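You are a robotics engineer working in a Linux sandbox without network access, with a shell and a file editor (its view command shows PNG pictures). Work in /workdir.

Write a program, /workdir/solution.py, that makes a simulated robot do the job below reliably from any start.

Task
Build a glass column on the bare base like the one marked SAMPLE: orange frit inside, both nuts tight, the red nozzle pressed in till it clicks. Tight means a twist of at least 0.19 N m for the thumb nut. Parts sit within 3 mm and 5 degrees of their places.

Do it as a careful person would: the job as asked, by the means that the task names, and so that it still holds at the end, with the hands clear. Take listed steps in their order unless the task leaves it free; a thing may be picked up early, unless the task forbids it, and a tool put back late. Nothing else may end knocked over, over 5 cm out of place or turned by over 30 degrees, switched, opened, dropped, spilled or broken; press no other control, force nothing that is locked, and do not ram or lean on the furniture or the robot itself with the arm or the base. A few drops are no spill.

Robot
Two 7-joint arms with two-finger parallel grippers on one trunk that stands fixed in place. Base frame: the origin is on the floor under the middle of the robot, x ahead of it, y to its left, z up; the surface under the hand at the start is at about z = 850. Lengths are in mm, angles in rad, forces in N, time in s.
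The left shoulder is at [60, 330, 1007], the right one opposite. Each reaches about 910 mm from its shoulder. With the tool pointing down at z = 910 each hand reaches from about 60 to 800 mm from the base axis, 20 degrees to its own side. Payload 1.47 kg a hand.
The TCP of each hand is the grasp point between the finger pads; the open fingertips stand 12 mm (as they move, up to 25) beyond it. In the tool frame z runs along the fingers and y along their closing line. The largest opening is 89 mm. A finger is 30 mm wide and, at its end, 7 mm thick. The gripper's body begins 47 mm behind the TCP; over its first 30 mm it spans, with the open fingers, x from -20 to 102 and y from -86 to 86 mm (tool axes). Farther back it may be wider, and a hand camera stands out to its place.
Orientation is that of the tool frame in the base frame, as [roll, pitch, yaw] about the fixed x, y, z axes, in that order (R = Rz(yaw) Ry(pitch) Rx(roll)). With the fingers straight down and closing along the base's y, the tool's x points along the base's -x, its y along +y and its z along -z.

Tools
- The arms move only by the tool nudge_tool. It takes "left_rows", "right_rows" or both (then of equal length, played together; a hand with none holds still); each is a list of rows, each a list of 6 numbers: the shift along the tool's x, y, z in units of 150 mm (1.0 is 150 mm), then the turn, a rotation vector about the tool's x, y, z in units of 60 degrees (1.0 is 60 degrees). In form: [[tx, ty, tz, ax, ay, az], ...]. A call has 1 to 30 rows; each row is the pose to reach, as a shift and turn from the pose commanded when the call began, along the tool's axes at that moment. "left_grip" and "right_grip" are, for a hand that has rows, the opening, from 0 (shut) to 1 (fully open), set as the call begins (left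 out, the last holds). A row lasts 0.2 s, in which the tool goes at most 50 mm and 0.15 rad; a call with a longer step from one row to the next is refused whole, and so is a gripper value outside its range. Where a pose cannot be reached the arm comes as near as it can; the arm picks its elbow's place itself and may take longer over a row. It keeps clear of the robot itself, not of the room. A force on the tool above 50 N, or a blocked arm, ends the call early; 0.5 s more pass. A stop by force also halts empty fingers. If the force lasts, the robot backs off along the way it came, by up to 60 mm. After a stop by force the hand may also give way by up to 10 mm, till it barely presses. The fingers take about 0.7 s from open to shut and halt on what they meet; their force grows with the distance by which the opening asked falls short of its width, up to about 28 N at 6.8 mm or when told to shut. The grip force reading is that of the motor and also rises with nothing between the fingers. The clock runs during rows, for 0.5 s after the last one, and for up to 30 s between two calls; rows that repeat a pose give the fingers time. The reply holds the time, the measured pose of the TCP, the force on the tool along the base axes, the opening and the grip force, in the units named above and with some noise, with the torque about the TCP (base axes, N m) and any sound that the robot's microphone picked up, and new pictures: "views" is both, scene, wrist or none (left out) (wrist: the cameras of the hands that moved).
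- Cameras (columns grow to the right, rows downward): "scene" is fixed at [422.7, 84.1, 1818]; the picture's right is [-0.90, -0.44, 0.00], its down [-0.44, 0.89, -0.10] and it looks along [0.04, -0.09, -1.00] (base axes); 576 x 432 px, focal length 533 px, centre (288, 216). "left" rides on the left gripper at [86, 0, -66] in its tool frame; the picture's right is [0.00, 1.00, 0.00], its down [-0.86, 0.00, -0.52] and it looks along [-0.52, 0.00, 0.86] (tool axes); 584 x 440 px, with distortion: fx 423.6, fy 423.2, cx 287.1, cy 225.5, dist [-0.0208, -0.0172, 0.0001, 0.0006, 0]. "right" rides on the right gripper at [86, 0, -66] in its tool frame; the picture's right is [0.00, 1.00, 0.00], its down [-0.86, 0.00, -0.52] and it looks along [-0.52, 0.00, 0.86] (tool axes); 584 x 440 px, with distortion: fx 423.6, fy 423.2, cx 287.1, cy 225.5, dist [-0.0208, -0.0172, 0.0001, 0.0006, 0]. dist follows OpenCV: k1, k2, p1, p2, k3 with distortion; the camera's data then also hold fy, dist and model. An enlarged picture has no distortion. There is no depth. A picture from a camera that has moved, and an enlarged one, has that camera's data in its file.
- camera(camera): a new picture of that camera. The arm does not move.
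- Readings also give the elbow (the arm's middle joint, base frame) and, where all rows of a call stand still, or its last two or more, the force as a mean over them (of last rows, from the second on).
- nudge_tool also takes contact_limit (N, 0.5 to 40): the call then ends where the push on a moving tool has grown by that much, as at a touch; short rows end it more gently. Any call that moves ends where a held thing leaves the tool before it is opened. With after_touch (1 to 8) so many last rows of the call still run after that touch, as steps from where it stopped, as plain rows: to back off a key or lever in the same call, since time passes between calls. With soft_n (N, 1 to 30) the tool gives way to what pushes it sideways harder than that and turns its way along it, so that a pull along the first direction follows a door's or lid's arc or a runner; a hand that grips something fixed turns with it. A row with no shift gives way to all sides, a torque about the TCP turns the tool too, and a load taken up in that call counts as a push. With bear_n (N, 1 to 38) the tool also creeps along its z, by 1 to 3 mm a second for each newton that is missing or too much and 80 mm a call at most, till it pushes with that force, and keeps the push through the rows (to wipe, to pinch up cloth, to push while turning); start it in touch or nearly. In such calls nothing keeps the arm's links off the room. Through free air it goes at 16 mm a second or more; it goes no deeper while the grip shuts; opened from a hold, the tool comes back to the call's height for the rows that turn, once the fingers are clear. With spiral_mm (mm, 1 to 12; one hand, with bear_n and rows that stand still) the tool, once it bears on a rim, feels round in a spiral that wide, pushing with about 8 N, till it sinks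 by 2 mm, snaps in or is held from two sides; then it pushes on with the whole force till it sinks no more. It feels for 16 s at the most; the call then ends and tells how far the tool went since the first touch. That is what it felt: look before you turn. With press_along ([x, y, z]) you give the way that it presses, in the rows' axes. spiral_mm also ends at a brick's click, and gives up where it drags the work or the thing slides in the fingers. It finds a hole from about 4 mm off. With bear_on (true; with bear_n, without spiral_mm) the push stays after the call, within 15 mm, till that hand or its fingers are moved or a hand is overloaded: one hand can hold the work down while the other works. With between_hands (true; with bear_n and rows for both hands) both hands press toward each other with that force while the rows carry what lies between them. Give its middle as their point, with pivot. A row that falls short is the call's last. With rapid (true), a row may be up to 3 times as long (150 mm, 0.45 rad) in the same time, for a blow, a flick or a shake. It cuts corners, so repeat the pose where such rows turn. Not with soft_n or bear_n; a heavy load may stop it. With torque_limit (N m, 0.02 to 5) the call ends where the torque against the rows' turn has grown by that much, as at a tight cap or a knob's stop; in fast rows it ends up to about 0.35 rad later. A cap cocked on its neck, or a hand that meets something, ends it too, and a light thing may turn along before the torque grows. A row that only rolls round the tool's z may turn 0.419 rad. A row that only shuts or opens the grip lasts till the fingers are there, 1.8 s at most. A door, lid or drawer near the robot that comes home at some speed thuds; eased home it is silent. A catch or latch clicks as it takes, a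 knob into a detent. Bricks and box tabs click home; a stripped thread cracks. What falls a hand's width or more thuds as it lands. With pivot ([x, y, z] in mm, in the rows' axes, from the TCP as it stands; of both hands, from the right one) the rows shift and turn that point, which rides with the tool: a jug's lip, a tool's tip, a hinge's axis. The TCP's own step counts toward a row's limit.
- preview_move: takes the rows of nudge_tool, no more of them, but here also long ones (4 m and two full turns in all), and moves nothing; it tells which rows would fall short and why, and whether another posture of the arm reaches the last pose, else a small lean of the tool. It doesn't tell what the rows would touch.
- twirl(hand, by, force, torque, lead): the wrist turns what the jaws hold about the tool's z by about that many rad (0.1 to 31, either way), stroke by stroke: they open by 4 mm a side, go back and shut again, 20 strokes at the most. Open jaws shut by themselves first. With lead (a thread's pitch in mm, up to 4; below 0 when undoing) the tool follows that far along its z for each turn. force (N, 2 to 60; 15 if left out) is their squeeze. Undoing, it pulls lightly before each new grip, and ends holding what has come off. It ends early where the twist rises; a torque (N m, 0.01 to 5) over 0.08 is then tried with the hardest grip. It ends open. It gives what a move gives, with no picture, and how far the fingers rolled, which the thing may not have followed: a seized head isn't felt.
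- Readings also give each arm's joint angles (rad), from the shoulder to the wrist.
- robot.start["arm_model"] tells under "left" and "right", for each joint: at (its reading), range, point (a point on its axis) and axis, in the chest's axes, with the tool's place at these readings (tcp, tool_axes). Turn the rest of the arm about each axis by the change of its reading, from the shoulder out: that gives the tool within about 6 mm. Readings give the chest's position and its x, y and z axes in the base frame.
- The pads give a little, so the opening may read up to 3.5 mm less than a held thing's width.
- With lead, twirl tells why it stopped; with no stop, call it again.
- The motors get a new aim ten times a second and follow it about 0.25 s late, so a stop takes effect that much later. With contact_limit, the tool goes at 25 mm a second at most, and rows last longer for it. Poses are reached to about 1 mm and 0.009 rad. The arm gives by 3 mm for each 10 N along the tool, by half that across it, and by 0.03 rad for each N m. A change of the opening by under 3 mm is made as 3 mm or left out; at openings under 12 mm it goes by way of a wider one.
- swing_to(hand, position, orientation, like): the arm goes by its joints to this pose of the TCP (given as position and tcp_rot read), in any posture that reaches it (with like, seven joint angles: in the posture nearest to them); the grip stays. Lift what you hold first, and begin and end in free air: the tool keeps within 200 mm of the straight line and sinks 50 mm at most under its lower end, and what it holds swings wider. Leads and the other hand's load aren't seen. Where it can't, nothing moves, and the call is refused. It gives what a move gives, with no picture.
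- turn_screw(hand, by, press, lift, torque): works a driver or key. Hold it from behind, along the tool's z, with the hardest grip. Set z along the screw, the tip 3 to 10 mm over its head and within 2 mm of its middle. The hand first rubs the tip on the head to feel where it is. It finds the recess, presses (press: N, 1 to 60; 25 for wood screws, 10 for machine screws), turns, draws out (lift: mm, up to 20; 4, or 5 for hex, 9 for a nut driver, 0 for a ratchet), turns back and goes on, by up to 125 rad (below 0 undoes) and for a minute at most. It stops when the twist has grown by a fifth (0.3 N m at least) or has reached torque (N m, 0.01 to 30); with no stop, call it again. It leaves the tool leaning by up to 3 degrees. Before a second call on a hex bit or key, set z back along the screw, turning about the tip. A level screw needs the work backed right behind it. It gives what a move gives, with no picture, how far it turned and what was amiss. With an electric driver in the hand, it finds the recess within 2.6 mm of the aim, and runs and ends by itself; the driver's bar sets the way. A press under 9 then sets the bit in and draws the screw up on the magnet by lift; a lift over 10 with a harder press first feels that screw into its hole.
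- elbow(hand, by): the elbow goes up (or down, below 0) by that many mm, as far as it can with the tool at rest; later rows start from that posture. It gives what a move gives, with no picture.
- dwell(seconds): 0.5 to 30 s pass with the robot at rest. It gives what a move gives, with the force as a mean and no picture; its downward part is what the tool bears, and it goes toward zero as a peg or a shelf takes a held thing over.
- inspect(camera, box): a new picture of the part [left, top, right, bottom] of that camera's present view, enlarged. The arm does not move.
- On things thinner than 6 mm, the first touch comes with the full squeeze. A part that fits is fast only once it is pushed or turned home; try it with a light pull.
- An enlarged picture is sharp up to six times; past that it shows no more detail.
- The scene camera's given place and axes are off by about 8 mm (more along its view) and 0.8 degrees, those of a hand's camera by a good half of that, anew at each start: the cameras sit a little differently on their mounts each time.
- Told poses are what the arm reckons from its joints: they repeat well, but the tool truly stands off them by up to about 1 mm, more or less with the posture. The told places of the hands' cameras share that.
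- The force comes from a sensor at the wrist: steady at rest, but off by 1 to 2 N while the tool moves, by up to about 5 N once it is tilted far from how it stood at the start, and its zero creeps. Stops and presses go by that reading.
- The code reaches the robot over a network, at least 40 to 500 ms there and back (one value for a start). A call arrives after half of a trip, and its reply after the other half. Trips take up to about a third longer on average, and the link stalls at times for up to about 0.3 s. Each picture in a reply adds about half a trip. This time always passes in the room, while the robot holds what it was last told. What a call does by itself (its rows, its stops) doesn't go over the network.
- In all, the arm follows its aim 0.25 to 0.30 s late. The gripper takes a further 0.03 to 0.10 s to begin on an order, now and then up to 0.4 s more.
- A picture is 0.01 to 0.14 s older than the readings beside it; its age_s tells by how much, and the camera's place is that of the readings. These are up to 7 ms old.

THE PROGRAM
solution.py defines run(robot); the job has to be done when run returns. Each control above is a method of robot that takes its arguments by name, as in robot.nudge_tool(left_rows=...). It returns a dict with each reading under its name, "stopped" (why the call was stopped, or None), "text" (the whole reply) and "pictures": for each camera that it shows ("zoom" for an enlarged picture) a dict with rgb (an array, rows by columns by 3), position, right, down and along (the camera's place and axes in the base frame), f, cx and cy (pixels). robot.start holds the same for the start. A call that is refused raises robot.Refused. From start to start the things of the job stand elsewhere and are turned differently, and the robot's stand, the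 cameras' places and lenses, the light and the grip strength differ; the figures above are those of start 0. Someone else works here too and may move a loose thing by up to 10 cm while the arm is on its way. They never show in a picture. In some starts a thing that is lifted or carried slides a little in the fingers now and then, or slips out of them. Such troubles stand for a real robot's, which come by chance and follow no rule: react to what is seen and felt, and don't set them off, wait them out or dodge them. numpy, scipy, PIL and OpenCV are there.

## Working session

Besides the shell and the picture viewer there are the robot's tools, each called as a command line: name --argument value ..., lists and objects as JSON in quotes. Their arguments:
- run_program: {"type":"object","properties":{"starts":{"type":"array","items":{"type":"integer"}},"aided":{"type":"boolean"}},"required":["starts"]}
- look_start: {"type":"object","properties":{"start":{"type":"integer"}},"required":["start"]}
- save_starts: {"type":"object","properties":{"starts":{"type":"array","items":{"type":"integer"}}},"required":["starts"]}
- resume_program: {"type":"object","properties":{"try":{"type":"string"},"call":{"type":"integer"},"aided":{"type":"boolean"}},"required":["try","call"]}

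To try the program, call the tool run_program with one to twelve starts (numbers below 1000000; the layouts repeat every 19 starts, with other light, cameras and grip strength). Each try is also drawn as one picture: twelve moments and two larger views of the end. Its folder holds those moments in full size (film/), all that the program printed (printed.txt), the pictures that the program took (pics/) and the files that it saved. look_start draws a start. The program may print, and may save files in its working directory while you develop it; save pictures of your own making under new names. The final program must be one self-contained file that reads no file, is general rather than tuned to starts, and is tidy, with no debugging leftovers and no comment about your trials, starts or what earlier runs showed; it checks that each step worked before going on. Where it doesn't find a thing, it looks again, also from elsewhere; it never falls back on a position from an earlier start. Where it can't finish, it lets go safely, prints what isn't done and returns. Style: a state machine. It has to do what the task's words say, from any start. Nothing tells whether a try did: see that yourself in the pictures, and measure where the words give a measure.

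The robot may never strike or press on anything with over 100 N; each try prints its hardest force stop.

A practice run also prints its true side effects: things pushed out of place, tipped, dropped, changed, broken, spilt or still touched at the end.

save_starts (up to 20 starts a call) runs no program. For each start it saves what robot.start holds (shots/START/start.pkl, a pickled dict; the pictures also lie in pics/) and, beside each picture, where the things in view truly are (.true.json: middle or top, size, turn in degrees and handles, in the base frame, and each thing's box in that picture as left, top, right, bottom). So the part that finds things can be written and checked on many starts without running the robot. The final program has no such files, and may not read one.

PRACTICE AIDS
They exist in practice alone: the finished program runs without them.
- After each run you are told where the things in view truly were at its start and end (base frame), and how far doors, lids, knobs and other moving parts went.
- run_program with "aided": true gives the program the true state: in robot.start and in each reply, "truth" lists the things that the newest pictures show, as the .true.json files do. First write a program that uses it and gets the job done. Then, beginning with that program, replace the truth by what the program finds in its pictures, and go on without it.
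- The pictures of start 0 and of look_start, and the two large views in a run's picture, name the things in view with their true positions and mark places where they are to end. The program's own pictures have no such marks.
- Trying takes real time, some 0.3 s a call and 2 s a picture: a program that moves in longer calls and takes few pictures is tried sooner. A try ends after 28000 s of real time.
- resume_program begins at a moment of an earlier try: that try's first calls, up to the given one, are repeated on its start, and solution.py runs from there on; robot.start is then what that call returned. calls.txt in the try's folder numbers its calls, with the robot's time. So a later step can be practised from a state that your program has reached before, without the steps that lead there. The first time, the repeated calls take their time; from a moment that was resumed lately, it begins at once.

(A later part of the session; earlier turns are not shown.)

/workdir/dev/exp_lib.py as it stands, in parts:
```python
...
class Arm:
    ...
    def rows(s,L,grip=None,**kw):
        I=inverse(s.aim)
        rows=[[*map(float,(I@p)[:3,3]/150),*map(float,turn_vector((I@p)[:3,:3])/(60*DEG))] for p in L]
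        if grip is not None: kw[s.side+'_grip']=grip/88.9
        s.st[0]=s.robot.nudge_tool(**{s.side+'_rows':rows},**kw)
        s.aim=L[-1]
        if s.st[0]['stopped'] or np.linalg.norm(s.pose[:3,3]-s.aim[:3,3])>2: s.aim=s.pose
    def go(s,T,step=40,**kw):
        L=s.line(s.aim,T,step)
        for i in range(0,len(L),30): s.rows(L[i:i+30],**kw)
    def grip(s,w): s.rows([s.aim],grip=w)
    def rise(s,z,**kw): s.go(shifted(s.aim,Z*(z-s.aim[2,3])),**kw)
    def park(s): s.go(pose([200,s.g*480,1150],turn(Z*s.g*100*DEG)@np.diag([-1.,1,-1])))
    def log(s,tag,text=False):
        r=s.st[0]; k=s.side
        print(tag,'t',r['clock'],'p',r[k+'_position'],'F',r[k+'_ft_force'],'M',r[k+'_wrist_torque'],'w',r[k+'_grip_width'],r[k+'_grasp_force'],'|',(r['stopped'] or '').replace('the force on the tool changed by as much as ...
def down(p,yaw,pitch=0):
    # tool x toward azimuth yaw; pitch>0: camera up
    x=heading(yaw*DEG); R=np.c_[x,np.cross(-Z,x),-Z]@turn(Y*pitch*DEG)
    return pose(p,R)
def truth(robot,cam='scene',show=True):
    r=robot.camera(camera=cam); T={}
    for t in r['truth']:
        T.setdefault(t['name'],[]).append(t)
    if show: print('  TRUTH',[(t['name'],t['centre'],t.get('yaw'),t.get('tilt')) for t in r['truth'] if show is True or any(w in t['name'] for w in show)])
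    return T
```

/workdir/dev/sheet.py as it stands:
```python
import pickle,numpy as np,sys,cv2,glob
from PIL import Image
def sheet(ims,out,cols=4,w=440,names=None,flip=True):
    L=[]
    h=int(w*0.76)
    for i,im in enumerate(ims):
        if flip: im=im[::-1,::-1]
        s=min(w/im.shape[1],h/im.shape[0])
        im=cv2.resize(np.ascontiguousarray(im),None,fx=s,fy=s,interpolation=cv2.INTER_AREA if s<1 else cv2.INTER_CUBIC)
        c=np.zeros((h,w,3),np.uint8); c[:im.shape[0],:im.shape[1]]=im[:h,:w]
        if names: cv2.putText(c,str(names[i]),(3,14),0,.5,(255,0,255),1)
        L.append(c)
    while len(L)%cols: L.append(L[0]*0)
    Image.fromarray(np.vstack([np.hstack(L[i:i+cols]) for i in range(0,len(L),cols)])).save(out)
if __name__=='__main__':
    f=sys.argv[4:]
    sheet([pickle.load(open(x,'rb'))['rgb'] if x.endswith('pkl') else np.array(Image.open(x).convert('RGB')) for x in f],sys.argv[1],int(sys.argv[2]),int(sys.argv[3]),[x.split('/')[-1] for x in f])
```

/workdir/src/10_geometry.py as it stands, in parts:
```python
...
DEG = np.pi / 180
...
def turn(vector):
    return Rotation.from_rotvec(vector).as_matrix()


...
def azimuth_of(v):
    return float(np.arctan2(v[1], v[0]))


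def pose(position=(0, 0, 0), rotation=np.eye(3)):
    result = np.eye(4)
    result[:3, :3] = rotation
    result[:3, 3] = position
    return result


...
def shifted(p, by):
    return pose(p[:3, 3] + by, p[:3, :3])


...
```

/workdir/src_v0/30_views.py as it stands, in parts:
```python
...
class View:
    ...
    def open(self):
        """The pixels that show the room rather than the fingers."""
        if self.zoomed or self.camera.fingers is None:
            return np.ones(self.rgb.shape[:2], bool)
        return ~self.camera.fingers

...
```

```bash
cd /workdir && cat dev/exp2.py dev/exp3.py dev/exp5.py dev/exp7.py dev/exp8.py; ls runs/020_start3 runs/020_start3/*/ | head -40; cat shots/3/pics/*scene*.true.json | head -c 3500
```

```text
def run(robot):
    st=[robot.start]; L,R=(Arm(robot,h,st) for h in('left','right'))
    B=np.array([495,-111,0.]); by=-144
    def at(c,yaw,pitch,off): return down(c,yaw,pitch)@pose(-np.array(off,float))
    off=(-13.1,0,22.4)
    G=at([572,-66,855.3],-55,40,off); print('roll',R.roll(G),R.stretch(G))
    R.go(shifted(G,210*Z),grip=38); R.go(shifted(G,15*Z)); R.go(G,step=3,contact_limit=5); R.log('at ring'); R.grip(25); R.log('grip ring',1)
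    R.rise(1070,views='wrist'); R.log('lift')
    P=at(B+Z*884,by+90,40,off); print('roll',R.roll(P),R.stretch(P))
    R.go(shifted(P,160*Z)); R.go(shifted(P,25*Z),step=10,contact_limit=6,views='wrist'); R.log('over spigot')
    R.go(shifted(P,-2*Z),step=2,contact_limit=4,views='wrist'); R.log('down',1)
    R.grip(33); R.log('let go',1)
    R.rise(1080,step=10,contact_limit=6); R.log('up',1)
    truth(robot,'right',['ring','outlet','base'])
    # tube
    G=down([377,217,935+4],60); print('roll',R.roll(G),R.stretch(G))
    R.go(shifted(G,150*Z),grip=50); R.go(G); R.grip(20); R.log('grip tube',1)
    R.rise(1120)
    P=down(B+Z*(888+85+4),by+180); R.go(shifted(P,140*Z)); R.go(shifted(P,20*Z),views='wrist'); R.log('over spigot')
    R.go(shifted(P,-4*Z),step=2,contact_limit=4); R.log('down',1)
    R.rows([R.aim]*5,bear_n=15); R.log('bear',1)
    R.grip(40); R.rise(1080); truth(robot,'right',['ring','column tube','base'])
    # frit
    G=down([387,-73,858+24.5],0)
    R.go(shifted(G,200*Z),grip=35); R.go(G); R.grip(11); R.log('grip frit',1); R.rise(1070)
    P=down(B+Z*(973+3+24.5),by+180); R.go(shifted(P,70*Z)); R.go(shifted(P,12*Z),views='wrist'); R.go(P,step=2,contact_limit=3); R.log('frit in',1)
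    R.grip(30); R.log('let go',1); R.rise(1080); truth(robot,'right',['ring','column tube','frit'])

    # inlet
    G=down([314,-43,864+24.5],29); print('roll',R.roll(G))
    R.go(shifted(G,190*Z),grip=50); R.go(G); R.grip(0); R.log('grip inlet',1); R.rise(1070)
    P=down(B+Z*(1005+30.5+4),by+180); R.go(shifted(P,30*Z)); R.go(P,views='wrist'); R.log('over rods')
    R.go(shifted(P,-16*Z),step=2,contact_limit=4); R.log('down',1)
    if st[0]['stopped']: R.rows([R.aim]*3,bear_n=8,spiral_mm=4); R.log('spiral',1)
    else: R.go(shifted(P,-40*Z),step=1,contact_limit=4); R.log('down',1)
    R.rows([R.aim]*8,bear_n=15); R.log('bear',1)
    R.grip(45); R.rise(1080,views='wrist'); truth(robot,'right',['ring','column','frit','block'])
def run(robot):
    st=[robot.start]; L,R=(Arm(robot,h,st) for h in('left','right'))
    B=np.array([494.6,-111,0.]); by=-144
    G=down([346,73,853+24.5],36)
    R.go(shifted(G,200*Z),grip=45); R.go(shifted(G,40*Z)); T=truth(robot,'right',['nut'])
    c=min((t['centre'] for t in T['thumb nut']),key=lambda c:np.hypot(c[0]-346,c[1]-73)); G=down([c[0],c[1],877.5],36)
    R.go(shifted(G,40*Z)); R.go(G); R.grip(20); R.log('grip nut'); off=R.pose[:3,3]-G[:3,3]
    R.rise(1070)
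    P=down(B+33*heading(36*DEG)+Z*(1005+27.5)+off,36); R.go(shifted(P,35*Z)); R.go(shifted(P,8*Z),views='wrist'); R.log('over rod')
    R.go(shifted(P,-14*Z),step=1,contact_limit=3); R.log('down')
    R.rows([R.aim]*3,bear_n=8,spiral_mm=3,views='wrist'); R.log('spiral')
    for i in range(5):
        st[0]=robot.twirl(hand='right',by=31,lead=1,torque=0.3); R.aim=R.pose; R.log('twirl')
        truth(robot,'right',['nut','base'])
        if st[0]['stopped']: break
def run(robot):
    st=[robot.start]; L,R=(Arm(robot,h,st) for h in('left','right'))
    B=np.array([494.8,-110.8,0.])
    R.rise(1080); R.park()
    G=down([552,218,854+24.5],-30)
    L.go(shifted(G,200*Z),grip=45); L.go(shifted(G,40*Z)); T=truth(robot,'left',['nut'])
    c=min((t['centre'] for t in T['thumb nut']),key=lambda c:np.hypot(c[0]-552,c[1]-218)); G=down([c[0],c[1],878.5],-30)
    L.go(shifted(G,40*Z)); L.go(G); L.grip(0); L.log('grip nut'); off=L.pose[:3,3]-G[:3,3]
    L.rise(1070)
    P=down(B-33*heading(36*DEG)+Z*(1005+28.5)+off,-30); L.go(shifted(P,35*Z)); L.go(shifted(P,8*Z),views='wrist'); L.log('over rod')
    L.go(shifted(P,-14*Z),step=1,contact_limit=3); L.log('down')
    if L.pose[2,3]>P[2,3]-5: L.rows([L.aim]*3,bear_n=5,spiral_mm=3); L.log('spiral')
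    tot=0
    while tot<33:
        st[0]=robot.twirl(hand='left',by=min(31,34-tot),lead=1); L.aim=L.pose; L.log('twirl'); tot+=st[0]['fingers rolled']
        if st[0]['stopped']: break
    L.rise(1080); truth(robot,'left',['nut','base','inlet b'])
    z=-Z*np.cos(48*DEG)-heading(126*DEG)*np.sin(48*DEG); x=heading(36*DEG)
    H=pose(B+28*heading(126*DEG)+Z*869.5-24*z,np.c_[x,np.cross(z,x),z]); print(L.roll(H),L.stretch(H))
    L.go(shifted(H,-60*z+150*Z),grip=0); L.go(shifted(H,-60*z+10*Z)); L.go(shifted(H,8*Z),step=5,contact_limit=4); L.log('above')
    L.go(shifted(H,-5*Z),step=1,contact_limit=3); L.log('touch')
    L.rows([L.aim]*8,bear_n=20,bear_on=True,press_along=[float(v) for v in L.aim[:3,:3].T@-Z]); L.log('bear')
    P=down(B+33*heading(36*DEG)+Z*1018,0); R.go(shifted(P,60*Z)); R.go(P,views='both'); R.log('R at nut'); L.log('L')
def run(robot):
    st=[robot.start]; L,R=(Arm(robot,h,st) for h in('left','right'))
    B=np.array([496.4,-113.1,0.])
    R.rise(1080); z=L.aim[:3,2]; L.go(shifted(L.aim,10*Z)); L.go(shifted(L.aim,-60*z)); L.rise(1100); L.park()
    G=down([503,-220,864+24.5],0)
    R.go(shifted(G,190*Z),grip=40); R.go(shifted(G,40*Z)); T=truth(robot,'right',['nozzle'])
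    c=T['inlet nozzle'][0]['centre']; G=down([c[0],c[1],888.5],0)
    R.go(shifted(G,40*Z)); R.go(G); R.grip(0); R.log('grip nozzle'); off=R.pose[:3,3]-G[:3,3]
    R.rise(1075)
    P=down(B+Z*(989+38.5)+off,35); R.go(shifted(P,45*Z)); R.go(shifted(P,6*Z),views='wrist'); R.log('over hole')
    R.go(shifted(P,-9*Z),step=1,contact_limit=3); R.log('down')
    for n in (4,8,12,16,20,25):
        R.rows([R.aim]*6,bear_n=n); R.log('bear')
        if 'click' in st[0]['text']: break
    print(st[0]['text'][-200:])
    R.grip(30); R.rise(1050); truth(robot,'right',['nozzle','inlet b'])
def run(robot):
    st=[robot.start]; L,R=(Arm(robot,h,st) for h in('left','right')); L.park()
    M=pose((86, 0, -66), turn(-0.5433 * Y) @ turn(np.pi / 2 * Z))
    def cam(p): return pose(p['position'],turn(turn_vector(np.c_[p['right'],p['down'],p['along']])))@inverse(M)
    def d(A,B): D=inverse(A)@B; return np.r_[D[:3,3],1000*turn_vector(D[:3,:3])].round(1)
    for T in [down([500,-200,1080],0),down([500,-150,1080],0),down([500,-150,1060],0),down([500,-150,1060],120),down([350,-50,1060],-90,40),down([650,-250,1060],0,-20)]:
        R.go(T,views='wrist'); a=R.pose; c=cam(st[0]['pictures']['right'])
        c2=cam(robot.camera(camera='right')['pictures']['right'])
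        st[0]=robot.dwell(seconds=1); b=R.pose
        print('aim',d(T,a),'cam',d(a,c),'later cam',d(c,c2),'later tool',d(a,b))
    for i in range(8):
        R.rows([shifted(R.aim,.25*X)]); print(d(T,R.aim)[:3],d(R.aim,R.pose))
runs/020_start3:
calls.txt
film
film.png
pics
printed.txt
solution.py

runs/020_start3/film/:
00_451s.png
01_475s.png
02_502s.png
03_502s.png
04_529s.png
05_558s.png
06_592s.png
07_630s.png
08_664s.png
09_664s.png
10_700s.png
11_725s.png

runs/020_start3/pics/:
237_right.json
237_right.png
244_right.json
244_right.png
254_right.json
254_right.png
{"time_s": 0.0, "things": [{"name": "column base", "centre": [495.0, -111.0, 927.0], "size": [112.0, 84.0, 155.0], "yaw": -144.0, "tilt": 0, "foot_top_z": [850.0, 1005.0], "box": [184, 282, 274, 369]}, {"name": "outlet block", "centre": [391.0, -271.0, 866.0], "size": [90.0, 32.0, 32.0], "yaw": -103.0, "tilt": 0, "foot_top_z": [850.0, 882.0], "box": [83, 280, 143, 306]}, {"name": "seal ring", "centre": [544.0, -10.0, 854.0], "size": [28.0, 28.0, 8.0], "yaw": 58.0, "tilt": 0, "foot_top_z": [850.0, 858.0], "box": [292, 326, 310, 344]}, {"name": "column tube", "centre": [377.0, 217.0, 892.0], "size": [24.0, 24.0, 85.0], "yaw": 143.0, "tilt": 0, "foot_top_z": [850.0, 935.0], "box": [391, 171, 416, 203]}, {"name": "frit", "centre": [387.0, -73.0, 858.0], "size": [14.0, 14.0, 16.0], "yaw": -52.0, "tilt": 0, "foot_top_z": [850.0, 866.0], "box": [228, 247, 238, 258]}, {"name": "inlet block", "centre": [314.0, -43.0, 862.0], "size": [90.0, 32.0, 24.0], "yaw": 29.0, "tilt": 0, "foot_top_z": [850.0, 874.0], "box": [211, 179, 264, 231]}, {"name": "thumb nut", "centre": [552.0, 218.0, 858.0], "size": [25.0, 25.0, 16.0], "yaw": -156.0, "tilt": 0, "foot_top_z": [850.0, 866.0], "box": [431, 285, 449, 302]}, {"name": "thumb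 nut", "centre": [346.0, 73.0, 858.0], "size": [25.0, 25.0, 16.0], "yaw": 45.0, "tilt": 0, "foot_top_z": [850.0, 866.0], "box": [303, 194, 319, 211]}, {"name": "inlet nozzle", "centre": [503.0, -220.0, 865.0], "size": [14.0, 14.0, 31.0], "yaw": 53.0, "tilt": 0, "foot_top_z": [850.0, 881.0], "box": [156, 346, 167, 357]}, {"name": "column parts board", "centre": [487.0, 84.0, 858.0], "size": [160.0, 160.0, 16.0], "yaw": -83.0, "tilt": 0, "foot_top_z": [850.0, 866.0], "box": [279, 216, 415, 350]}, {"name": "tube cap", "centre": [650.0, 300.0, 964.0], "size": [35.0, 35.0, 12.0], "yaw": 175.0, "tilt": 0, "foot_top_z": [958.0, 970.0], "box": [527, 317, 555, 344]}, {"name": "beaker", "centre": [660.0, -20.0, 898.0], "size": [75.0, 75.0, 96.0], "yaw": -90.0, "tilt": 0, "foot_top_z": [850.0, 946.0], "box": [295, 384, 351, 432]}, {"name": "beaker", "centre": [680.0, 80.0, 886.0], "size": [55.0, 55.0, 71.0], "yaw": -90.0, "tilt": 0, "foot_top_z": [850.0, 921.0], "box": [370, 383, 414, 424]}, {"name": "tube cap", "centre": [650.0, 342.0, 964.0], "size": [35.0, 35.0, 12.0], "yaw": 175.0, "tilt": 0, "foot_top_z": [958.0, 970.0], "box": [554, 307, 576, 334]}, {"name": "sample tube", "centre": [650.0, 300.0, 910.0], "size": [29.0, 28.0, 113.0], "yaw": 175.0, "tilt": 0, "foot_top_z": [854.0, 967.0], "box": [503, 322, 534, 345]}, {"name": "tube rack", "centre": [650.0, 300.0, 877.0], "size": [220.0, 72.0, 55.0], "yaw": -90.0, "tilt": 0, "foot_top_z": [850.0, 905.0], "box": [437, 294, 576, 383]}]}
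```

View /workdir/start0/pics/000_scene.png

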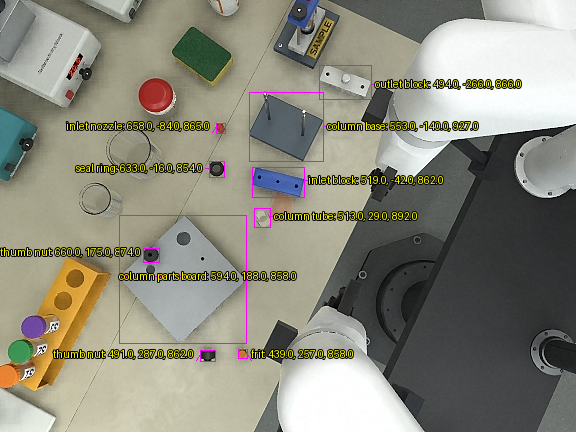

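```bash
cd /workdir && ls runs/014_start3/pics runs/015_start3/pics runs/011_start3/pics runs/017_start3/pics | grep png; python3 dev/sheet.py v/a.png 3 500 $(ls runs/011_start3/pics/*right.png | head -2) $(ls runs/015_start3/pics/*right.png | tail -8 | head -7); cat runs/015_start3/printed.txt | cut -c1-250; cat runs/021_start7/printed.txt
```

```text
000_left.png
000_right.png
000_scene.png
009_right.png
013_right.png
017_right.png
023_right.png
026_right.png
028_right.png
033_right.png
041_right.png
047_right.png
055_right.png
060_right.png
068_right.png
076_right.png
077_right.png
039_right.png
041_right.png
043_right.png
047_right.png
055_right.png
061_right.png
068_right.png
073_right.png
081_right.png
087_right.png
088_right.png
108_right.png
124_right.png
140_right.png
155_right.png
170_right.png
185_right.png
roll 1.6147522848965135 506.0641745286413
at ring t 63.7 p [570.1, -61.7, 881.1] F [0.0, 0.4, 0.1] M [-0.03, -0.01, -0.02] w 38.0 0.0 |  
grip ring t 64.9 p [570.0, -61.8, 880.9] F [0.1, 0.4, 0.1] M [-0.02, 0.02, -0.04] w 25.5 0.9 |  
lift t 66.5 p [569.9, -62.5, 1069.6] F [0.2, 0.4, -0.5] M [-0.06, 0.0, -0.04] w 25.5 0.3 |  
roll 1.5829029475168754 423.46263388299724
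over spigot t 74.2 p [492.5, -107.0, 934.8] F [0.2, 0.3, 0.3] M [-0.01, 0.03, -0.04] w 25.5 1.1 |  
down t 77.7 p [492.6, -107.0, 909.2] F [-0.5, -0.5, 2.9] M [-0.01, 0.03, -0.01] w 26.0 2.0 |  
let go t 79.1 p [492.4, -107.0, 908.9] F [-0.6, -0.4, 2.6] M [-0.04, 0.02, -0.06] w 32.5 0.2 |  
up t 86.8 p [492.6, -107.4, 1080.1] F [-0.2, 0.0, -0.1] M [0.0, -0.03, 0.0] w 32.8 0.0 |  
  TRUTH [('column base', [495.0, -111.0, 927.0], -144.0, 0), ('outlet block', [495.0, -111.0, 880.0], -144.0, 0), ('seal ring', [495.0, -111.0, 884.0], 57.0, 0)]
roll -0.0016292726819433028 584.3098974702467
grip tube t 94.4 p [377.9, 217.6, 939.5] F [0.0, 0.0, 0.3] M [0.0, -0.02, -0.01] w 23.7 9.7 |  
over spigot t 100.2 p [493.9, -110.7, 996.1] F [0.3, 0.4, -0.2] M [-0.03, 0.03, -0.01] w 23.7 10.4 |  
down t 102.9 p [494.5, -110.2, 985.3] F [0.1, 0.0, -0.4] M [0.01, 0.01, -0.01] w 23.7 9.8 | stopped in row 9 (right hand): TOUCH 
bear t 104.7 p [495.5, -110.2, 970.4] F [-0.2, -0.4, 7.1] M [-0.01, -0.05, 0.04] w 23.7 10.4 |  
  TRUTH [('column base', [495.0, -111.0, 927.0], -144.0, 0), ('seal ring', [494.0, -111.0, 884.0], 57.0, 0), ('column tube', [494.0, -111.0, 930.0], 118.0, 0)]
grip frit t 113.2 p [387.0, -73.3, 882.3] F [-0.3, 0.0, 0.3] M [0.01, -0.06, 0.0] w 14.3 8.7 |  
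frit in t 119.9 p [495.1, -110.9, 999.8] F [-0.1, 0.1, 0.1] M [-0.01, -0.02, 0.0] w 14.3 8.1 |  
let go t 121.1 p [495.1, -110.9, 999.8] F [-0.1, 0.2, 0.1] M [-0.02, -0.02, 0.0] w 29.6 0.0 |  
  TRUTH [('seal ring', [494.0, -111.0, 884.0], 57.0, 0), ('column tube', [494.0, -111.0, 930.0], 118.0, 0), ('frit', [495.0, -110.0, 904.0], -27.0, 0)]
roll 0.34017534688081486
grip inlet t 127.5 p [313.7, -43.1, 888.5] F [-0.2, 0.1, 0.2] M [0.02, -0.02, 0.0] w 32.0 28.3 |  
over rods t 132.1 p [494.6, -111.3, 1039.5] F [-0.3, -0.2, -0.4] M [0.02, -0.05, 0.0] w 32.0 28.1 |  
down t 134.0 p [495.0, -111.5, 1035.6] F [0.3, 0.2, 0.3] M [-0.01, 0.04, 0.0] w 32.0 27.6 | stopped in row 5 (right hand): TOUCH 
spiral t 139.3 p [493.7, -112.0, 1003.3] F [0.0, 0.3, 1.4] M [0.0, -0.01, 0.01] w 32.0 27.5 | stopped in row 3 (right hand): it sank and bears again, or is held from two sides; the commanded pose is now the measured one {'the right tool went since th
bear t 141.7 p [494.4, -111.9, 1002.4] F [-4.8, -2.1, 14.8] M [-0.18, 0.26, 0.0] w 32.0 27.5 |  
  TRUTH [('column base', [495.0, -111.0, 927.0], -144.0, 0), ('outlet block', [494.0, -111.0, 880.0], -144.0, 0), ('seal ring', [494.0, -111.0, 884.0], 57.0, 0), ('column tube', [494.0, -110.0, 930.0], 118.0, 0), ('frit', [495.0, -110.0, 904.0], -27.
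aim [-0.5 -0.1  0.  -1.6 -4.  -0. ] cam [-0.3  0.8  1.   0.7  0.3  0.1] later cam [ 0.2 -0.   0.2 -0.   0.7 -1.1] later tool [ 0.2  0.  -0.1 -0.   0.  -2. ]
aim [ 0.  -0.7 -0.4 -3.6 -4.  -0. ] cam [-0.6  1.   1.1  1.2  1.6 -1.1] later cam [-0.  -0.   0.2  1.2 -0.3 -0.5] later tool [-0.1 -0.   0.2  2.   0.  -2. ]
aim [-0.3 -0.7 -0.7 -1.6 -4.  -2. ] cam [-0.5  1.1  1.2  1.1  1.9  0.8] later cam [-0.  -0.1  0.5 -0.3 -0.4 -0.1] later tool [ 0.  -0.1  0.4  0.   0.   0. ]
aim [ 0.8  0.  -0.5 -0.6  0.  -6.6] cam [-1.5 -0.5  1.2 -0.7 -0.1 -1.1] later cam [ 0.1  0.  -0.   0.1 -0.2  2.7] later tool [ 0.  -0.   0.1  1.2  0.   3. ]
aim [-0.3 -0.3 -0.3  1.  -2.1  5.5] cam [ 0.4  0.1  1.6  1.2 -0.2 -0.7] later cam [ 0.  -0.  -0.1 -0.4 -0.6 -3. ] later tool [ 0.1 -0.  -0.1 -0.2 -0.  -4.6]
aim [-34.2 -23.7  13.2 -78.8  48.  215.1] cam [-0.3  1.   1.1  1.2  0.7 -0.5] later cam [-0.3 -0.4 -0.  -0.6  0.2  0.7] later tool [-0.4 -0.3 -0.   0.3  0.8  1.1]
[-33.9 -23.7  13.1] [-0.7 -0.3 -0.1  0.3  0.8  1.1]
[-33.7 -23.7  13. ] [-0.9 -0.2  0.1  0.3  0.8  1.1]
[-33.4 -23.7  12.9] [-1.1 -0.2  0.2  0.3  0.8  1.1]
[-33.2 -23.7  12.8] [-1.4 -0.1  0.2  0.3  0.8  1.1]
[-33.  -23.7  12.7] [-1.6 -0.1  0.2  0.3  0.8  1.1]
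[-32.7 -23.7  12.7] [-0.6 -0.1 -0.8  0.3  1.8  1.2]
[-32.5 -23.7  12.6] [-1.  -0.2 -0.2 -1.4 -1.3  1.7]
[-32.3 -23.7  12.5] [-1.3  1.   0.5  0.6 -1.3  1.7]
```

View /workdir/v/a.png

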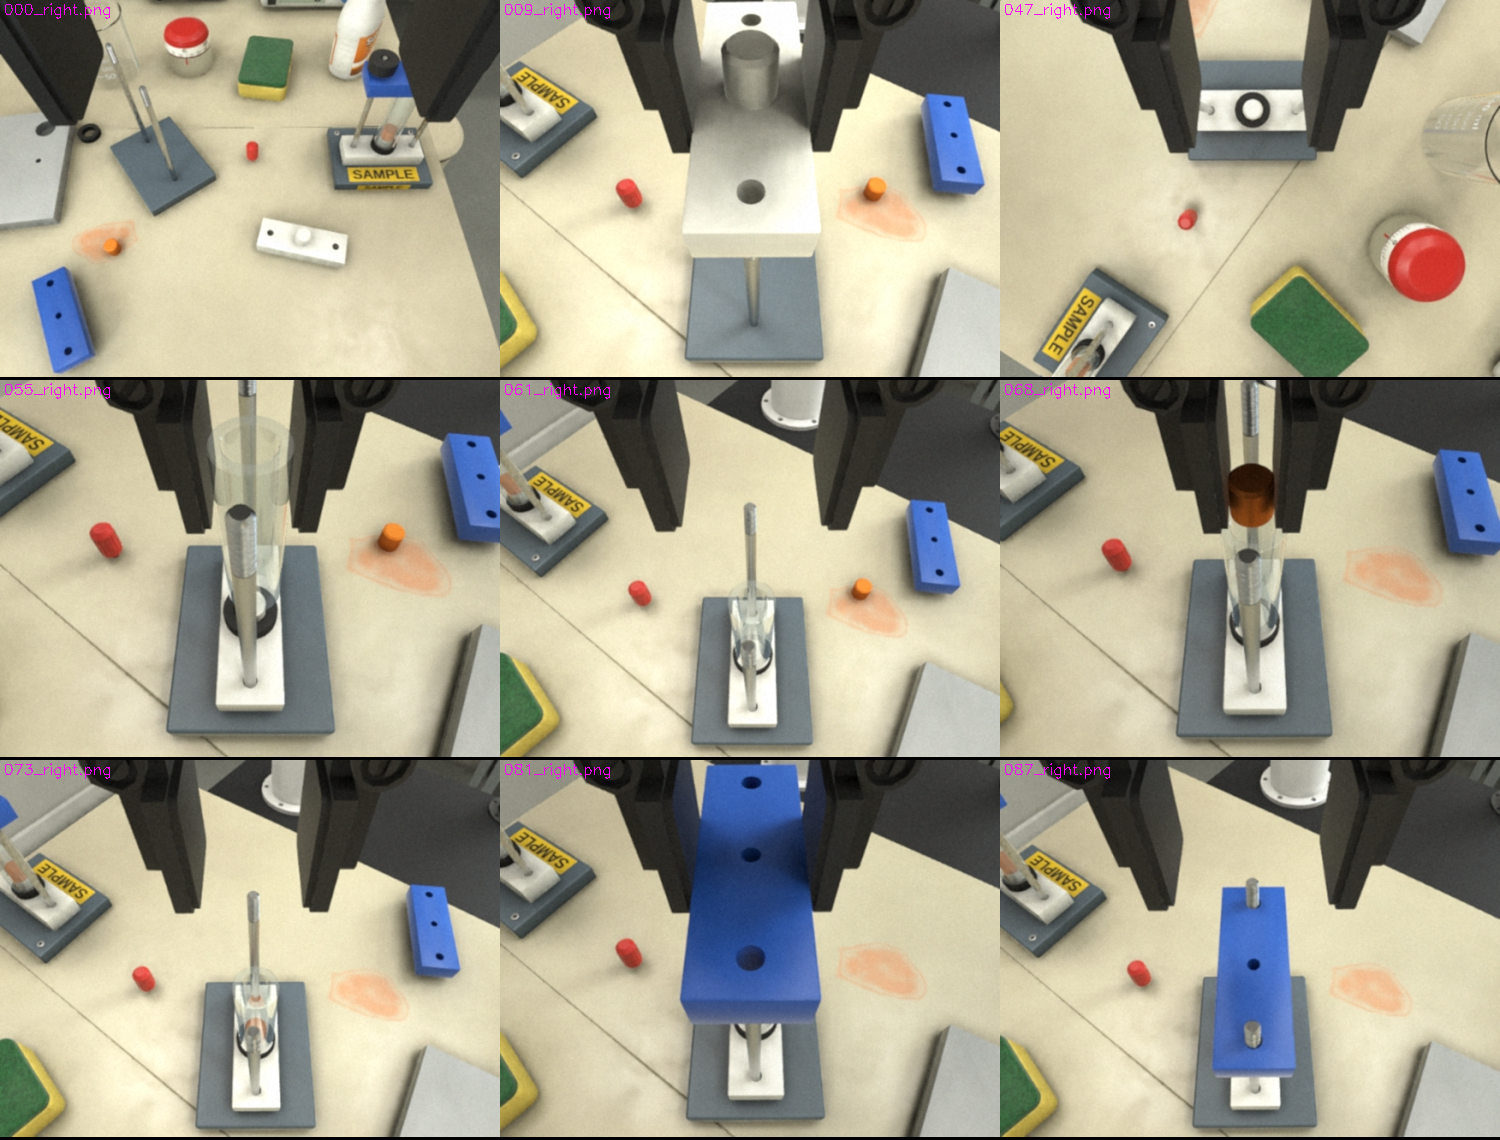

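```bash
cd /workdir && cat dev/exp4.py dev/exp6.py; for r in 018 019 020; do echo == $r; cut -c1-230 runs/${r}_start3/printed.txt | grep -v TRUTH; done; tail -50 runs/019_start3/calls.txt | cut -c1-110
```

```text
def run(robot):
    st=[robot.start]; L,R=(Arm(robot,h,st) for h in('left','right'))
    R.log('start'); tot=0
    while tot<33:
        st[0]=robot.twirl(hand='right',by=min(31,34-tot),lead=1); R.aim=R.pose; R.log('twirl'); tot+=st[0]['fingers rolled']
        print(st[0]['text'][-300:])
        if st[0]['stopped']: break
    truth(robot,'right',['nut','base'])
    for k in range(5):
        r=R.roll(R.aim); R.go(R.aim@pose(rotation=turn(Z*(-2.0-r))),grip=36); R.grip(0); out=[]
        for i in range(10):
            R.rows([R.aim@pose(rotation=turn(Z*.1*j)) for j in (1,2,3,4)]); out.append(st[0]['right_wrist_torque'][2])
            if abs(out[-1])>.4: break
        print(out); R.log('stroke'); R.grip(36); truth(robot,'right',['nut','base','inlet b'])
        if abs(out[-1])>.4: break
def run(robot):
    st=[robot.start]; L,R=(Arm(robot,h,st) for h in('left','right'))
    B=np.array([494.5,-110.9,0.]); done=0
    def to(s):
        P=down(B+s*33*heading(35.3*DEG)+Z*1018,0); R.rise(1045); R.go(shifted(P,27*Z)); R.go(P)
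    for i in range(12):
        if i: to((-1)**i)
        st[0]=robot.twirl(hand='right',by=2,lead=1,torque=0.3); R.aim=R.pose; R.log('twirl')
        done=done+1 if st[0]['stopped'] else 0
        if done>=4: break
    truth(robot,'right',['nut','base','inlet b'])
    for s in (1,-1):
        to(s); R.grip(0); out=[]
        for i in range(14):
            R.rows([R.aim@pose(rotation=turn(Z*.04))]*3); out.append((st[0]['right_wrist_torque'][2],st[0]['right_grip_width']))
        print(out); R.grip(36); truth(robot,'right',['nut','base','inlet b'])
== 018
grip nut t 298.6 p [552.1, 218.0, 878.7] F [-0.3, -0.2, -0.4] M [0.01, -0.04, -0.01] w 24.7 28.3 |  
over rod t 303.9 p [468.2, -130.4, 1042.0] F [0.0, 0.0, -0.9] M [0.01, 0.0, -0.02] w 24.7 28.0 |  
down t 308.9 p [467.5, -130.6, 1023.5] F [-0.3, -0.2, -0.1] M [-0.02, 0.0, -0.02] w 24.7 28.0 | stopped in row 20 (left hand): TOUCH 
twirl t 371.4 p [466.5, -129.9, 1022.5] F [-0.3, 0.1, -0.1] M [0.0, -0.04, 0.0] w 37.2 0.1 |  {'fingers rolled': 19.024, 'strokes': 7}
twirl t 428.6 p [467.2, -130.3, 1022.2] F [-0.3, -0.1, -0.4] M [0.03, -0.05, -0.01] w 35.1 0.0 |  {'fingers rolled': 14.975, 'strokes': 6}
-1.2602240787718695 341.649277167799
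above t 441.6 p [468.9, -73.8, 893.6] F [0.0, -0.2, -0.1] M [0.01, -0.02, 0.01] w 0.0 19.9 |  
touch t 444.9 p [468.9, -73.7, 883.9] F [0.1, -0.1, 0.3] M [0.0, 0.0, -0.01] w 0.0 20.7 | stopped in row 13 (left hand): TOUCH 
bear t 447.2 p [468.7, -73.5, 883.8] F [-5.8, 6.2, 19.0] M [0.09, 0.08, 0.03] w 0.0 20.0 |  
R at nut t 452.6 p [521.5, -91.9, 1017.7] F [0.2, 0.5, 0.4] M [-0.04, 0.02, -0.01] w 35.1 0.1 |  
L t 452.6 p [468.8, -73.7, 883.8] F [-6.6, 6.9, 20.9] M [0.13, 0.09, 0.01] w 0.0 19.8 |  
== 019
twirl t 460.7 p [522.4, -91.4, 1017.7] F [0.2, 0.5, 0.4] M [-0.05, 0.02, -0.02] w 38.0 0.0 |  {'fingers rolled': 2.007, 'strokes': 2}
twirl t 474.4 p [467.6, -132.1, 1018.1] F [0.2, 0.3, 0.1] M [-0.01, 0.03, 0.0] w 35.1 0.0 |  {'fingers rolled': 2.007, 'strokes': 2}
twirl t 488.2 p [523.1, -91.3, 1018.2] F [0.1, 0.4, 0.0] M [-0.04, -0.01, -0.01] w 35.1 0.1 |  {'fingers rolled': 2.007, 'strokes': 2}
twirl t 501.6 p [467.8, -131.9, 1017.8] F [0.2, 0.6, 0.1] M [-0.06, 0.0, -0.01] w 38.0 0.1 |  {'fingers rolled': 2.007, 'strokes': 2}
twirl t 515.4 p [523.6, -91.0, 1018.1] F [-0.4, 0.5, 0.3] M [-0.04, -0.07, -0.01] w 38.0 0.1 |  {'fingers rolled': 2.007, 'strokes': 2}
twirl t 528.9 p [467.8, -131.9, 1018.0] F [-0.1, 0.4, 0.1] M [-0.04, -0.03, -0.01] w 35.1 0.1 |  {'fingers rolled': 2.007, 'strokes': 2}
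twirl t 542.5 p [524.4, -91.2, 1017.5] F [0.1, 0.0, 0.5] M [0.03, 0.0, 0.0] w 35.1 0.0 |  {'fingers rolled': 2.007, 'strokes': 2}
twirl t 556.5 p [468.5, -132.3, 1017.6] F [0.1, 0.3, 0.2] M [-0.02, 0.0, -0.01] w 37.7 0.0 |  {'fingers rolled': 2.007, 'strokes': 2}
twirl t 570.4 p [525.0, -90.6, 1017.4] F [0.2, 0.2, -0.1] M [-0.01, 0.02, -0.01] w 37.7 0.1 |  {'fingers rolled': 2.007, 'strokes': 2}
twirl t 591.9 p [468.9, -133.2, 1018.6] F [0.0, 0.3, 0.1] M [-0.02, -0.02, -0.01] w 37.7 0.0 | the twist at the wrist rose to the torque asked for {'fingers rolled': 0.855, 'strokes': 2}
twirl t 611.1 p [522.4, -93.1, 1017.9] F [-0.1, 0.3, 0.1] M [-0.02, -0.03, 0.0] w 37.7 0.0 | the twist at the wrist rose to the torque asked for {'fingers rolled': 0.838, 'strokes': 2}
twirl t 629.9 p [467.1, -132.6, 1017.5] F [-0.3, 0.0, 0.0] M [0.03, -0.05, 0.0] w 37.7 0.1 | the twist at the wrist rose to the torque asked for {'fingers rolled': 0.838, 'strokes': 2}
[(0.23, 24.7), (0.2, 24.7), (0.15, 24.7), (0.14, 24.7), (0.12, 24.7), (0.07, 24.7), (0.05, 24.4), (0.04, 24.4), (0.0, 23.9), (-0.02, 23.9), (0.0, 23.1), (0.14, 23.1), (0.29, 23.1), (0.47, 23.7)]
[(0.19, 24.7), (0.16, 24.7), (0.15, 24.7), (0.14, 24.7), (0.08, 24.7), (0.08, 24.7), (0.03, 24.4), (-0.01, 24.4), (-0.01, 23.9), (-0.01, 23.1), (0.02, 23.1), (0.26, 23.1), (0.42, 23.1), (0.35, 23.7)]
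== 020
grip nozzle t 702.5 p [503.1, -220.3, 888.3] F [-0.3, 0.2, 0.3] M [-0.01, -0.07, 0.0] w 14.0 27.8 |  
over hole t 706.9 p [497.4, -113.5, 1034.8] F [0.2, 0.8, 0.5] M [-0.08, 0.02, 0.0] w 14.0 27.8 |  
down t 709.5 p [496.7, -113.4, 1027.0] F [-0.2, 0.5, 0.4] M [-0.04, -0.04, 0.01] w 14.0 28.3 | stopped in row 8 (right hand): TOUCH 
bear t 711.5 p [496.6, -113.5, 1025.3] F [-1.1, 0.1, 3.3] M [-0.07, -0.02, 0.0] w 14.0 27.5 |  
bear t 713.5 p [496.5, -113.6, 1024.1] F [-2.9, -0.9, 7.7] M [-0.1, 0.04, 0.0] w 14.0 28.4 |  
bear t 715.5 p [497.3, -113.1, 1022.2] F [-4.7, -2.0, 12.0] M [-0.13, 0.09, 0.0] w 14.0 27.6 |  
bear t 717.5 p [497.6, -113.3, 1018.0] F [-6.0, -2.6, 15.3] M [-0.09, 0.08, 0.0] w 14.0 27.9 |  {'heard': 'snap'}
bear t 719.5 p [497.8, -113.3, 1017.7] F [-6.3, -2.0, 19.3] M [-0.06, 0.06, 0.0] w 14.0 28.1 |  
bear t 721.5 p [498.9, -112.5, 1014.0] F [-5.4, -1.4, 23.2] M [-0.07, 0.05, 0.0] w 14.0 27.9 |  
bow: [113.9, -304.0, 1299.0]
right joints allow a turn about the tool's z of: [3.142, -2.793]
chest position: [-0.5, 0.3, 1006.9]
chest axes: [[1.0, 0.0, 0.0005], [0.0, 1.0, 0.0], [-0.0005, 0.0, 1.0]]
137 591.9 s twirl
138 592.9 s nudge_tool
139 594.7 s nudge_tool
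140 595.8 s nudge_tool
141 611.1 s twirl
142 612.1 s nudge_tool
143 613.7 s nudge_tool
144 614.8 s nudge_tool
145 629.9 s twirl
146 630.2 s camera
147 631.3 s nudge_tool
148 633.1 s nudge_tool
149 634.3 s nudge_tool
150 635.5 s nudge_tool
151 636.9 s nudge_tool
152 638.3 s nudge_tool
153 639.7 s nudge_tool
154 641.1 s nudge_tool
155 642.5 s nudge_tool
156 643.9 s nudge_tool
157 645.3 s nudge_tool
158 646.7 s nudge_tool
159 648.1 s nudge_tool
160 649.5 s nudge_tool
161 651.0 s nudge_tool
162 652.4 s nudge_tool
163 653.8 s nudge_tool
164 655.2 s nudge_tool
165 656.4 s nudge_tool
166 656.7 s camera
167 658.6 s nudge_tool
168 660.4 s nudge_tool
169 661.5 s nudge_tool
170 663.0 s nudge_tool
171 664.4 s nudge_tool
172 665.8 s nudge_tool
173 667.2 s nudge_tool
174 668.6 s nudge_tool
175 670.0 s nudge_tool
176 671.4 s nudge_tool
177 672.8 s nudge_tool
178 674.2 s nudge_tool
179 675.6 s nudge_tool
180 677.0 s nudge_tool
181 678.4 s nudge_tool
182 679.8 s nudge_tool
183 681.3 s nudge_tool
184 682.6 s nudge_tool
185 684.7 s nudge_tool
186 684.9 s camera
```

```bash
cd /workdir && grep -n twirl runs/019_start3/calls.txt | tail -8; cat > dev/exp9.py <<'EOF'
def run(robot):
    st=[robot.start]; L,R=(Arm(robot,h,st) for h in('left','right'))
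    R.rise(1080); z=L.aim[:3,2]; L.go(shifted(L.aim,10*Z)); L.go(shifted(L.aim,-60*z)); L.rise(1100); L.park()
    for i in range(8):
        s=(-1)**(i+1)
        T=truth(robot,'right',['nut','column base','inlet b'])
        c=max((t['centre'] for t in T['thumb nut']),key=lambda c:s*c[0])
        P=down([c[0],c[1],1019],60); R.go(shifted(P,40*Z)); R.go(P); R.grip(0); R.log('shut')
        R.rows([R.aim]*4,bear_n=8); R.log('bear')
        R.rows([R.aim@pose(rotation=turn(Z*.06*j)) for j in range(1,31)],bear_n=8,torque_limit=.35); R.log('turn'); print(azimuth_of(R.pose[:3,0])/DEG)
        R.grip(36); R.rise(1070)
    truth(robot,'right',['nut','column base','inlet b'])
EOF
cat src/10_geometry.py dev/exp_lib.py dev/exp9.py > solution.py; grep -c . solution.py; tail -3 runs/018_start3/calls.txt
```

```text
117:117 515.4 s twirl
121:121 528.9 s twirl
125:125 542.5 s twirl
129:129 556.5 s twirl
133:133 570.4 s twirl
137:137 591.9 s twirl
141:141 611.1 s twirl
145:145 629.9 s twirl
125
98 447.2 s nudge_tool
99 451.4 s nudge_tool
100 452.6 s nudge_tool
```

resume_program --try "019_start3" --call 133 --aided true

```text
start 3: the program ran to its end; ended at 673 s after 70 calls; force stops 0; side effects: none; picture: runs/022_start3/film.png
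truly, at the start (base frame, mm): column base middle [495.0, -111.0, 927.0], turned -144.0 degrees; outlet block middle [391.0, -271.0, 866.0], turned -103.0 degrees; seal ring middle [544.0, -10.0, 854.0], turned 58.0 degrees; column tube middle [377.0, 217.0, 892.0], turned 143.0 degrees; frit middle [387.0, -73.0, 858.0], turned -52.0 degrees; inlet block middle [314.0, -43.0, 862.0], turned 29.0 degrees; thumb nut middle [552.0, 218.0, 858.0], turned -156.0 degrees; thumb nut middle [346.0, 73.0, 858.0], turned 45.0 degrees; inlet nozzle middle [503.0, -220.0, 865.0], turned 53.0 degrees; column parts board middle [487.0, 84.0, 858.0], turned -83.0 degrees; tube cap middle [650.0, 300.0, 964.0], turned 175.0 degrees; beaker middle [660.0, -20.0, 898.0], turned -90.0 degrees; beaker middle [680.0, 80.0, 886.0], turned -90.0 degrees; tube cap middle [650.0, 342.0, 964.0], turned 175.0 degrees; sample tube middle [650.0, 300.0, 910.0], turned 175.0 degrees; tube rack middle [650.0, 300.0, 877.0], turned -90.0 degrees
truly, at the end (base frame, mm): column base middle [496.0, -113.0, 927.0], turned -146.0 degrees; outlet block middle [496.0, -112.0, 880.0], turned -146.0 degrees; seal ring middle [495.0, -112.0, 884.0], turned 55.0 degrees; column tube middle [495.0, -112.0, 930.0], turned 116.0 degrees; frit middle [496.0, -112.0, 904.0], turned -28.0 degrees; inlet block middle [496.0, -112.0, 977.0], turned 34.0 degrees; thumb nut middle [468.0, -132.0, 997.0], turned -6.0 degrees; thumb nut middle [524.0, -94.0, 997.0], turned 83.0 degrees; inlet nozzle middle [503.0, -220.0, 865.0], turned 53.0 degrees; dial middle [680.0, -130.0, 898.0], turned to 0.0 degrees (shut 0.0, open 355.0); beaker middle [660.0, -20.0, 898.0], turned -90.0 degrees; kitchen timer middle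 [680.0, -130.0, 867.0], turned -90.0 degrees; column parts board middle [487.0, 84.0, 858.0], turned -83.0 degrees; sponge middle [650.0, -240.0, 866.0]; beaker middle [680.0, 80.0, 886.0], turned -90.0 degrees; lab cleaner bottle middle [670.0, -360.0, 962.0], turned -30.0 degrees
truly, parts that move: dial turns from 0 (shut) to 355 (open) degrees: 0 at the start, 0 to 0 on the way, 0 at the end
97.0], 83.0, 0)]
shut t 635.6 p [468.0, -131.8, 1018.9] F [0.9, -1.3, 0.4] M [0.05, 0.0, -0.03] w 23.1 28.4 |  
bear t 637.2 p [467.7, -131.7, 1018.5] F [-2.4, -2.0, 7.3] M [-0.07, 0.05, 0.12] w 23.1 28.0 |  
turn t 638.3 p [467.9, -131.2, 1018.5] F [0.5, -0.2, 0.9] M [-0.02, -0.08, 0.12] w 23.7 28.3 | stopped in row 2 (right hand): the torque grew by the amount asked; the commanded pose is now the measured one 
59.18654023701404
  TRUTH [('column base', [496.0, -113.0, 927.0], -146.0, 0), ('inlet block', [496.0, -112.0, 977.0], 34.0, 0), ('thumb nut', [467.0, -132.0, 997.0], -6.0, 0), ('thumb nut', [524.0, -94.0, 997.0], 83.0, 0)]
shut t 646.2 p [524.4, -94.3, 1019.7] F [-0.9, 0.0, 2.3] M [0.06, -0.18, 0.09] w 23.1 27.9 |  
bear t 647.8 p [524.4, -94.3, 1018.9] F [-0.1, -0.3, 8.1] M [0.06, -0.17, 0.03] w 23.1 27.2 |  
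turn t 649.0 p [524.5, -94.0, 1018.8] F [-0.2, 0.0, 1.6] M [0.05, -0.02, 0.05] w 23.7 28.1 | stopped in row 3 (right hand): the torque grew by the amount asked; the commanded pose is now the measured one 
57.98332886723931
  TRUTH [('column base', [496.0, -113.0, 927.0], -146.0, 0), ('inlet block', [496.0, -112.0, 977.0], 34.0, 0), ('thumb nut', [468.0, -132.0, 997.0], -6.0, 0), ('thumb nut', [524.0, -94.0, 997.0], 83.0, 0)]
shut t 656.2 p [468.3, -131.3, 1020.0] F [-1.3, 0.0, 0.3] M [-0.02, -0.17, 0.1] w 23.1 28.3 |  
bear t 657.8 p [468.2, -131.3, 1019.4] F [-3.6, -1.5, 7.7] M [-0.12, 0.01, 0.07] w 23.1 27.7 |  
turn t 659.0 p [468.4, -130.7, 1019.3] F [-0.6, 0.1, 1.1] M [0.05, -0.06, 0.09] w 23.7 27.7 | stopped in row 2 (right hand): the torque grew by the amount asked; the commanded pose is now the measured one 
58.6708782213963
  TRUTH [('column base', [496.0, -113.0, 927.0], -146.0, 0), ('inlet block', [496.0, -112.0, 977.0], 34.0, 0), ('thumb nut', [468.0, -132.0, 997.0], -6.0, 0), ('thumb nut', [524.0, -94.0, 997.0], 83.0, 0)]
shut t 666.4 p [523.7, -95.3, 1018.6] F [0.2, -0.1, 1.1] M [-0.08, -0.07, 0.0] w 23.1 27.9 |  
bear t 668.0 p [523.8, -95.2, 1017.8] F [-0.3, -0.2, 5.9] M [-0.12, 0.11, 0.02] w 23.1 27.7 |  
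turn t 669.2 p [523.8, -94.6, 1018.1] F [0.3, 0.1, 1.4] M [-0.11, 0.05, 0.1] w 23.1 27.8 | stopped in row 3 (right hand): the torque grew by the amount asked; the commanded pose is now the measured one 
58.49899088285704
  TRUTH [('column base', [496.0, -113.0, 927.0], -146.0, 0), ('inlet block', [496.0, -112.0, 977.0], 34.0, 0), ('thumb nut', [468.0, -132.0, 997.0], -6.0, 0), ('thumb nut', [524.0, -94.0, 997.0], 83.0, 0)]
```

```bash
cd /workdir && head -21 runs/022_start3/printed.txt | cut -c1-220; python3 - <<'EOF'
import pickle,numpy as np,glob
for s in (0,3,10,18):
    r=pickle.load(open(f'shots/{s}/start.pkl','rb')); print(s,r['chest position'],r['chest axes'])
print([k for k in r]); print(r['arm_model']['right'])
EOF
```

```text
  TRUTH [('column base', [496.0, -113.0, 927.0], -145.0, 0), ('inlet block', [496.0, -112.0, 977.0], 35.0, 0), ('thumb nut', [468.0, -133.0, 997.0], -3.0, 0), ('thumb nut', [524.0, -93.0, 997.0], 87.0, 0)]
shut t 591.1 p [468.1, -133.6, 1019.6] F [-1.8, 0.0, 0.6] M [0.05, 0.06, 0.08] w 23.7 27.4 |  
bear t 592.8 p [468.0, -133.6, 1019.2] F [-3.4, -0.6, 7.8] M [0.03, 0.11, 0.15] w 23.7 28.1 |  
turn t 596.8 p [469.4, -132.7, 1016.1] F [-0.4, 0.9, 1.3] M [-0.24, -0.02, 0.04] w 23.7 28.1 | stopped in row 15 (right hand): the torque grew by the amount asked; the commanded pose is now the measured one 
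15.527156248045314
  TRUTH [('column base', [496.0, -113.0, 927.0], -145.0, 0), ('inlet block', [496.0, -113.0, 977.0], 35.0, 0), ('thumb nut', [468.0, -133.0, 997.0], -5.0, 0), ('thumb nut', [524.0, -94.0, 997.0], 87.0, 0)]
shut t 604.0 p [524.0, -94.0, 1018.4] F [-0.4, 0.4, 0.8] M [-0.07, -0.13, 0.14] w 23.7 28.0 |  
bear t 605.6 p [524.3, -94.0, 1017.6] F [-2.4, -1.0, 7.3] M [-0.06, -0.03, 0.13] w 23.7 27.5 |  
turn t 609.8 p [525.0, -93.7, 1013.7] F [0.2, -0.2, 0.8] M [-0.19, 0.1, 0.02] w 23.1 27.8 | stopped in row 16 (right hand): the torque grew by the amount asked; the commanded pose is now the measured one 
13.80828286265284
  TRUTH [('column base', [496.0, -113.0, 927.0], -145.0, 0), ('inlet block', [496.0, -112.0, 977.0], 35.0, 0), ('thumb nut', [468.0, -132.0, 997.0], -5.0, 0), ('thumb nut', [524.0, -94.0, 997.0], 84.0, 0)]
shut t 617.1 p [468.1, -132.3, 1019.7] F [1.2, -0.7, 0.3] M [-0.08, -0.06, 0.01] w 23.7 27.7 |  
bear t 618.7 p [468.1, -132.5, 1019.2] F [-2.4, -1.6, 8.7] M [-0.12, -0.03, 0.06] w 23.7 28.5 |  
turn t 619.8 p [468.3, -132.2, 1019.4] F [0.5, 0.0, 1.2] M [-0.01, -0.06, 0.18] w 23.7 28.1 | stopped in row 3 (right hand): the torque grew by the amount asked; the commanded pose is now the measured one 
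58.78546978042247
  TRUTH [('column base', [496.0, -113.0, 927.0], -146.0, 0), ('inlet block', [496.0, -112.0, 977.0], 35.0, 0), ('thumb nut', [468.0, -132.0, 997.0], -5.0, 0), ('thumb nut', [524.0, -94.0, 997.0], 84.0, 0)]
shut t 626.4 p [524.2, -94.5, 1018.5] F [0.3, 0.2, 0.5] M [0.05, -0.03, 0.13] w 23.1 27.9 |  
bear t 628.0 p [524.2, -94.4, 1017.5] F [-1.8, -1.2, 7.0] M [0.07, 0.02, 0.07] w 23.1 27.8 |  
turn t 629.2 p [524.3, -94.1, 1017.8] F [0.7, 0.2, 1.4] M [-0.03, 0.02, 0.01] w 23.1 27.9 | stopped in row 2 (right hand): the torque grew by the amount asked; the commanded pose is now the measured one 
59.01465289847479
  TRUTH [('column base', [496.0, -113.0, 927.0], -146.0, 0), ('inlet block', [496.0, -112.0, 977.0], 34.0, 0), ('thumb nut', [468.0, -132.0, 997.0], -5.0, 0), ('thumb nut', [524.0, -94.0, 997.0], 83.0, 0)]
0 [-0.2, -0.1, 1007.0] [[1.0, 0.0, 0.0], [0.0, 1.0, 0.0], [0.0, 0.0, 1.0]]
3 [0.0, 0.3, 1006.9] [[1.0, -0.0002, 0.0], [0.0002, 1.0, 0.0], [0.0, 0.0, 1.0]]
10 [0.0, 0.0, 1006.9] [[1.0, -0.0002, 0.0], [0.0002, 1.0, 0.0], [0.0, 0.0, 1.0]]
18 [0.0, -0.0, 1007.0] [[1.0, -0.0002, 0.0], [0.0002, 1.0, 0.0], [0.0, 0.0, 1.0]]
['stopped', 'text', 'clock', 'left_position', 'left_tcp_rot', 'left_ft_force', 'left_wrist_torque', 'left_grip_width', 'left_grasp_force', 'left_joint angles', 'left_elbow', 'right_position', 'right_tcp_rot', 'right_ft_force', 'right_wrist_torque', 'right_grip_width', 'right_grasp_force', 'right_joint angles', 'right_elbow', 'chest position', 'chest axes', 'pictures', 'arm_model']
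{'at': [-1.372, -0.47229, 0.71244, 1.6818, 0.31172, 1.81706, 2.50315], 'range': [[-3.05433, 3.05433], [-2.02458, 2.05949], [-3.05433, 3.05433], [-0.05236, 3.15905], [-3.05433, 3.05433], [-1.65806, 3.10669], [-3.05433, 3.05433]], 'point': [[60.0, -330.0, 0.0], [60.0, -330.0, 0.0], [33.7, -199.3, 260.9], [74.3, -227.3, 279.0], [340.9, -395.3, 433.9], [340.9, -395.3, 433.9], [401.9, -440.6, 336.9]], 'axis': [[0.0, 0.0, 1.0], [0.9803, 0.1974, 0.0], [-0.0898, 0.4459, 0.8906], [0.6269, 0.7201, -0.2974], [0.7791, -0.5777, 0.2434], [0.5956, 0.8033, 0.0002], [-0.0002, 0.0003, -1.0]], 'slides': [False, False, False, False, False, False, False], 'tcp': [401.9, -440.5, 187.1], 'tool_axes': [[-1.0, -0.0004, 0.0001], [-0.0004, 1.0, 0.0003], [-0.0002, 0.0003, -1.0]]}
```

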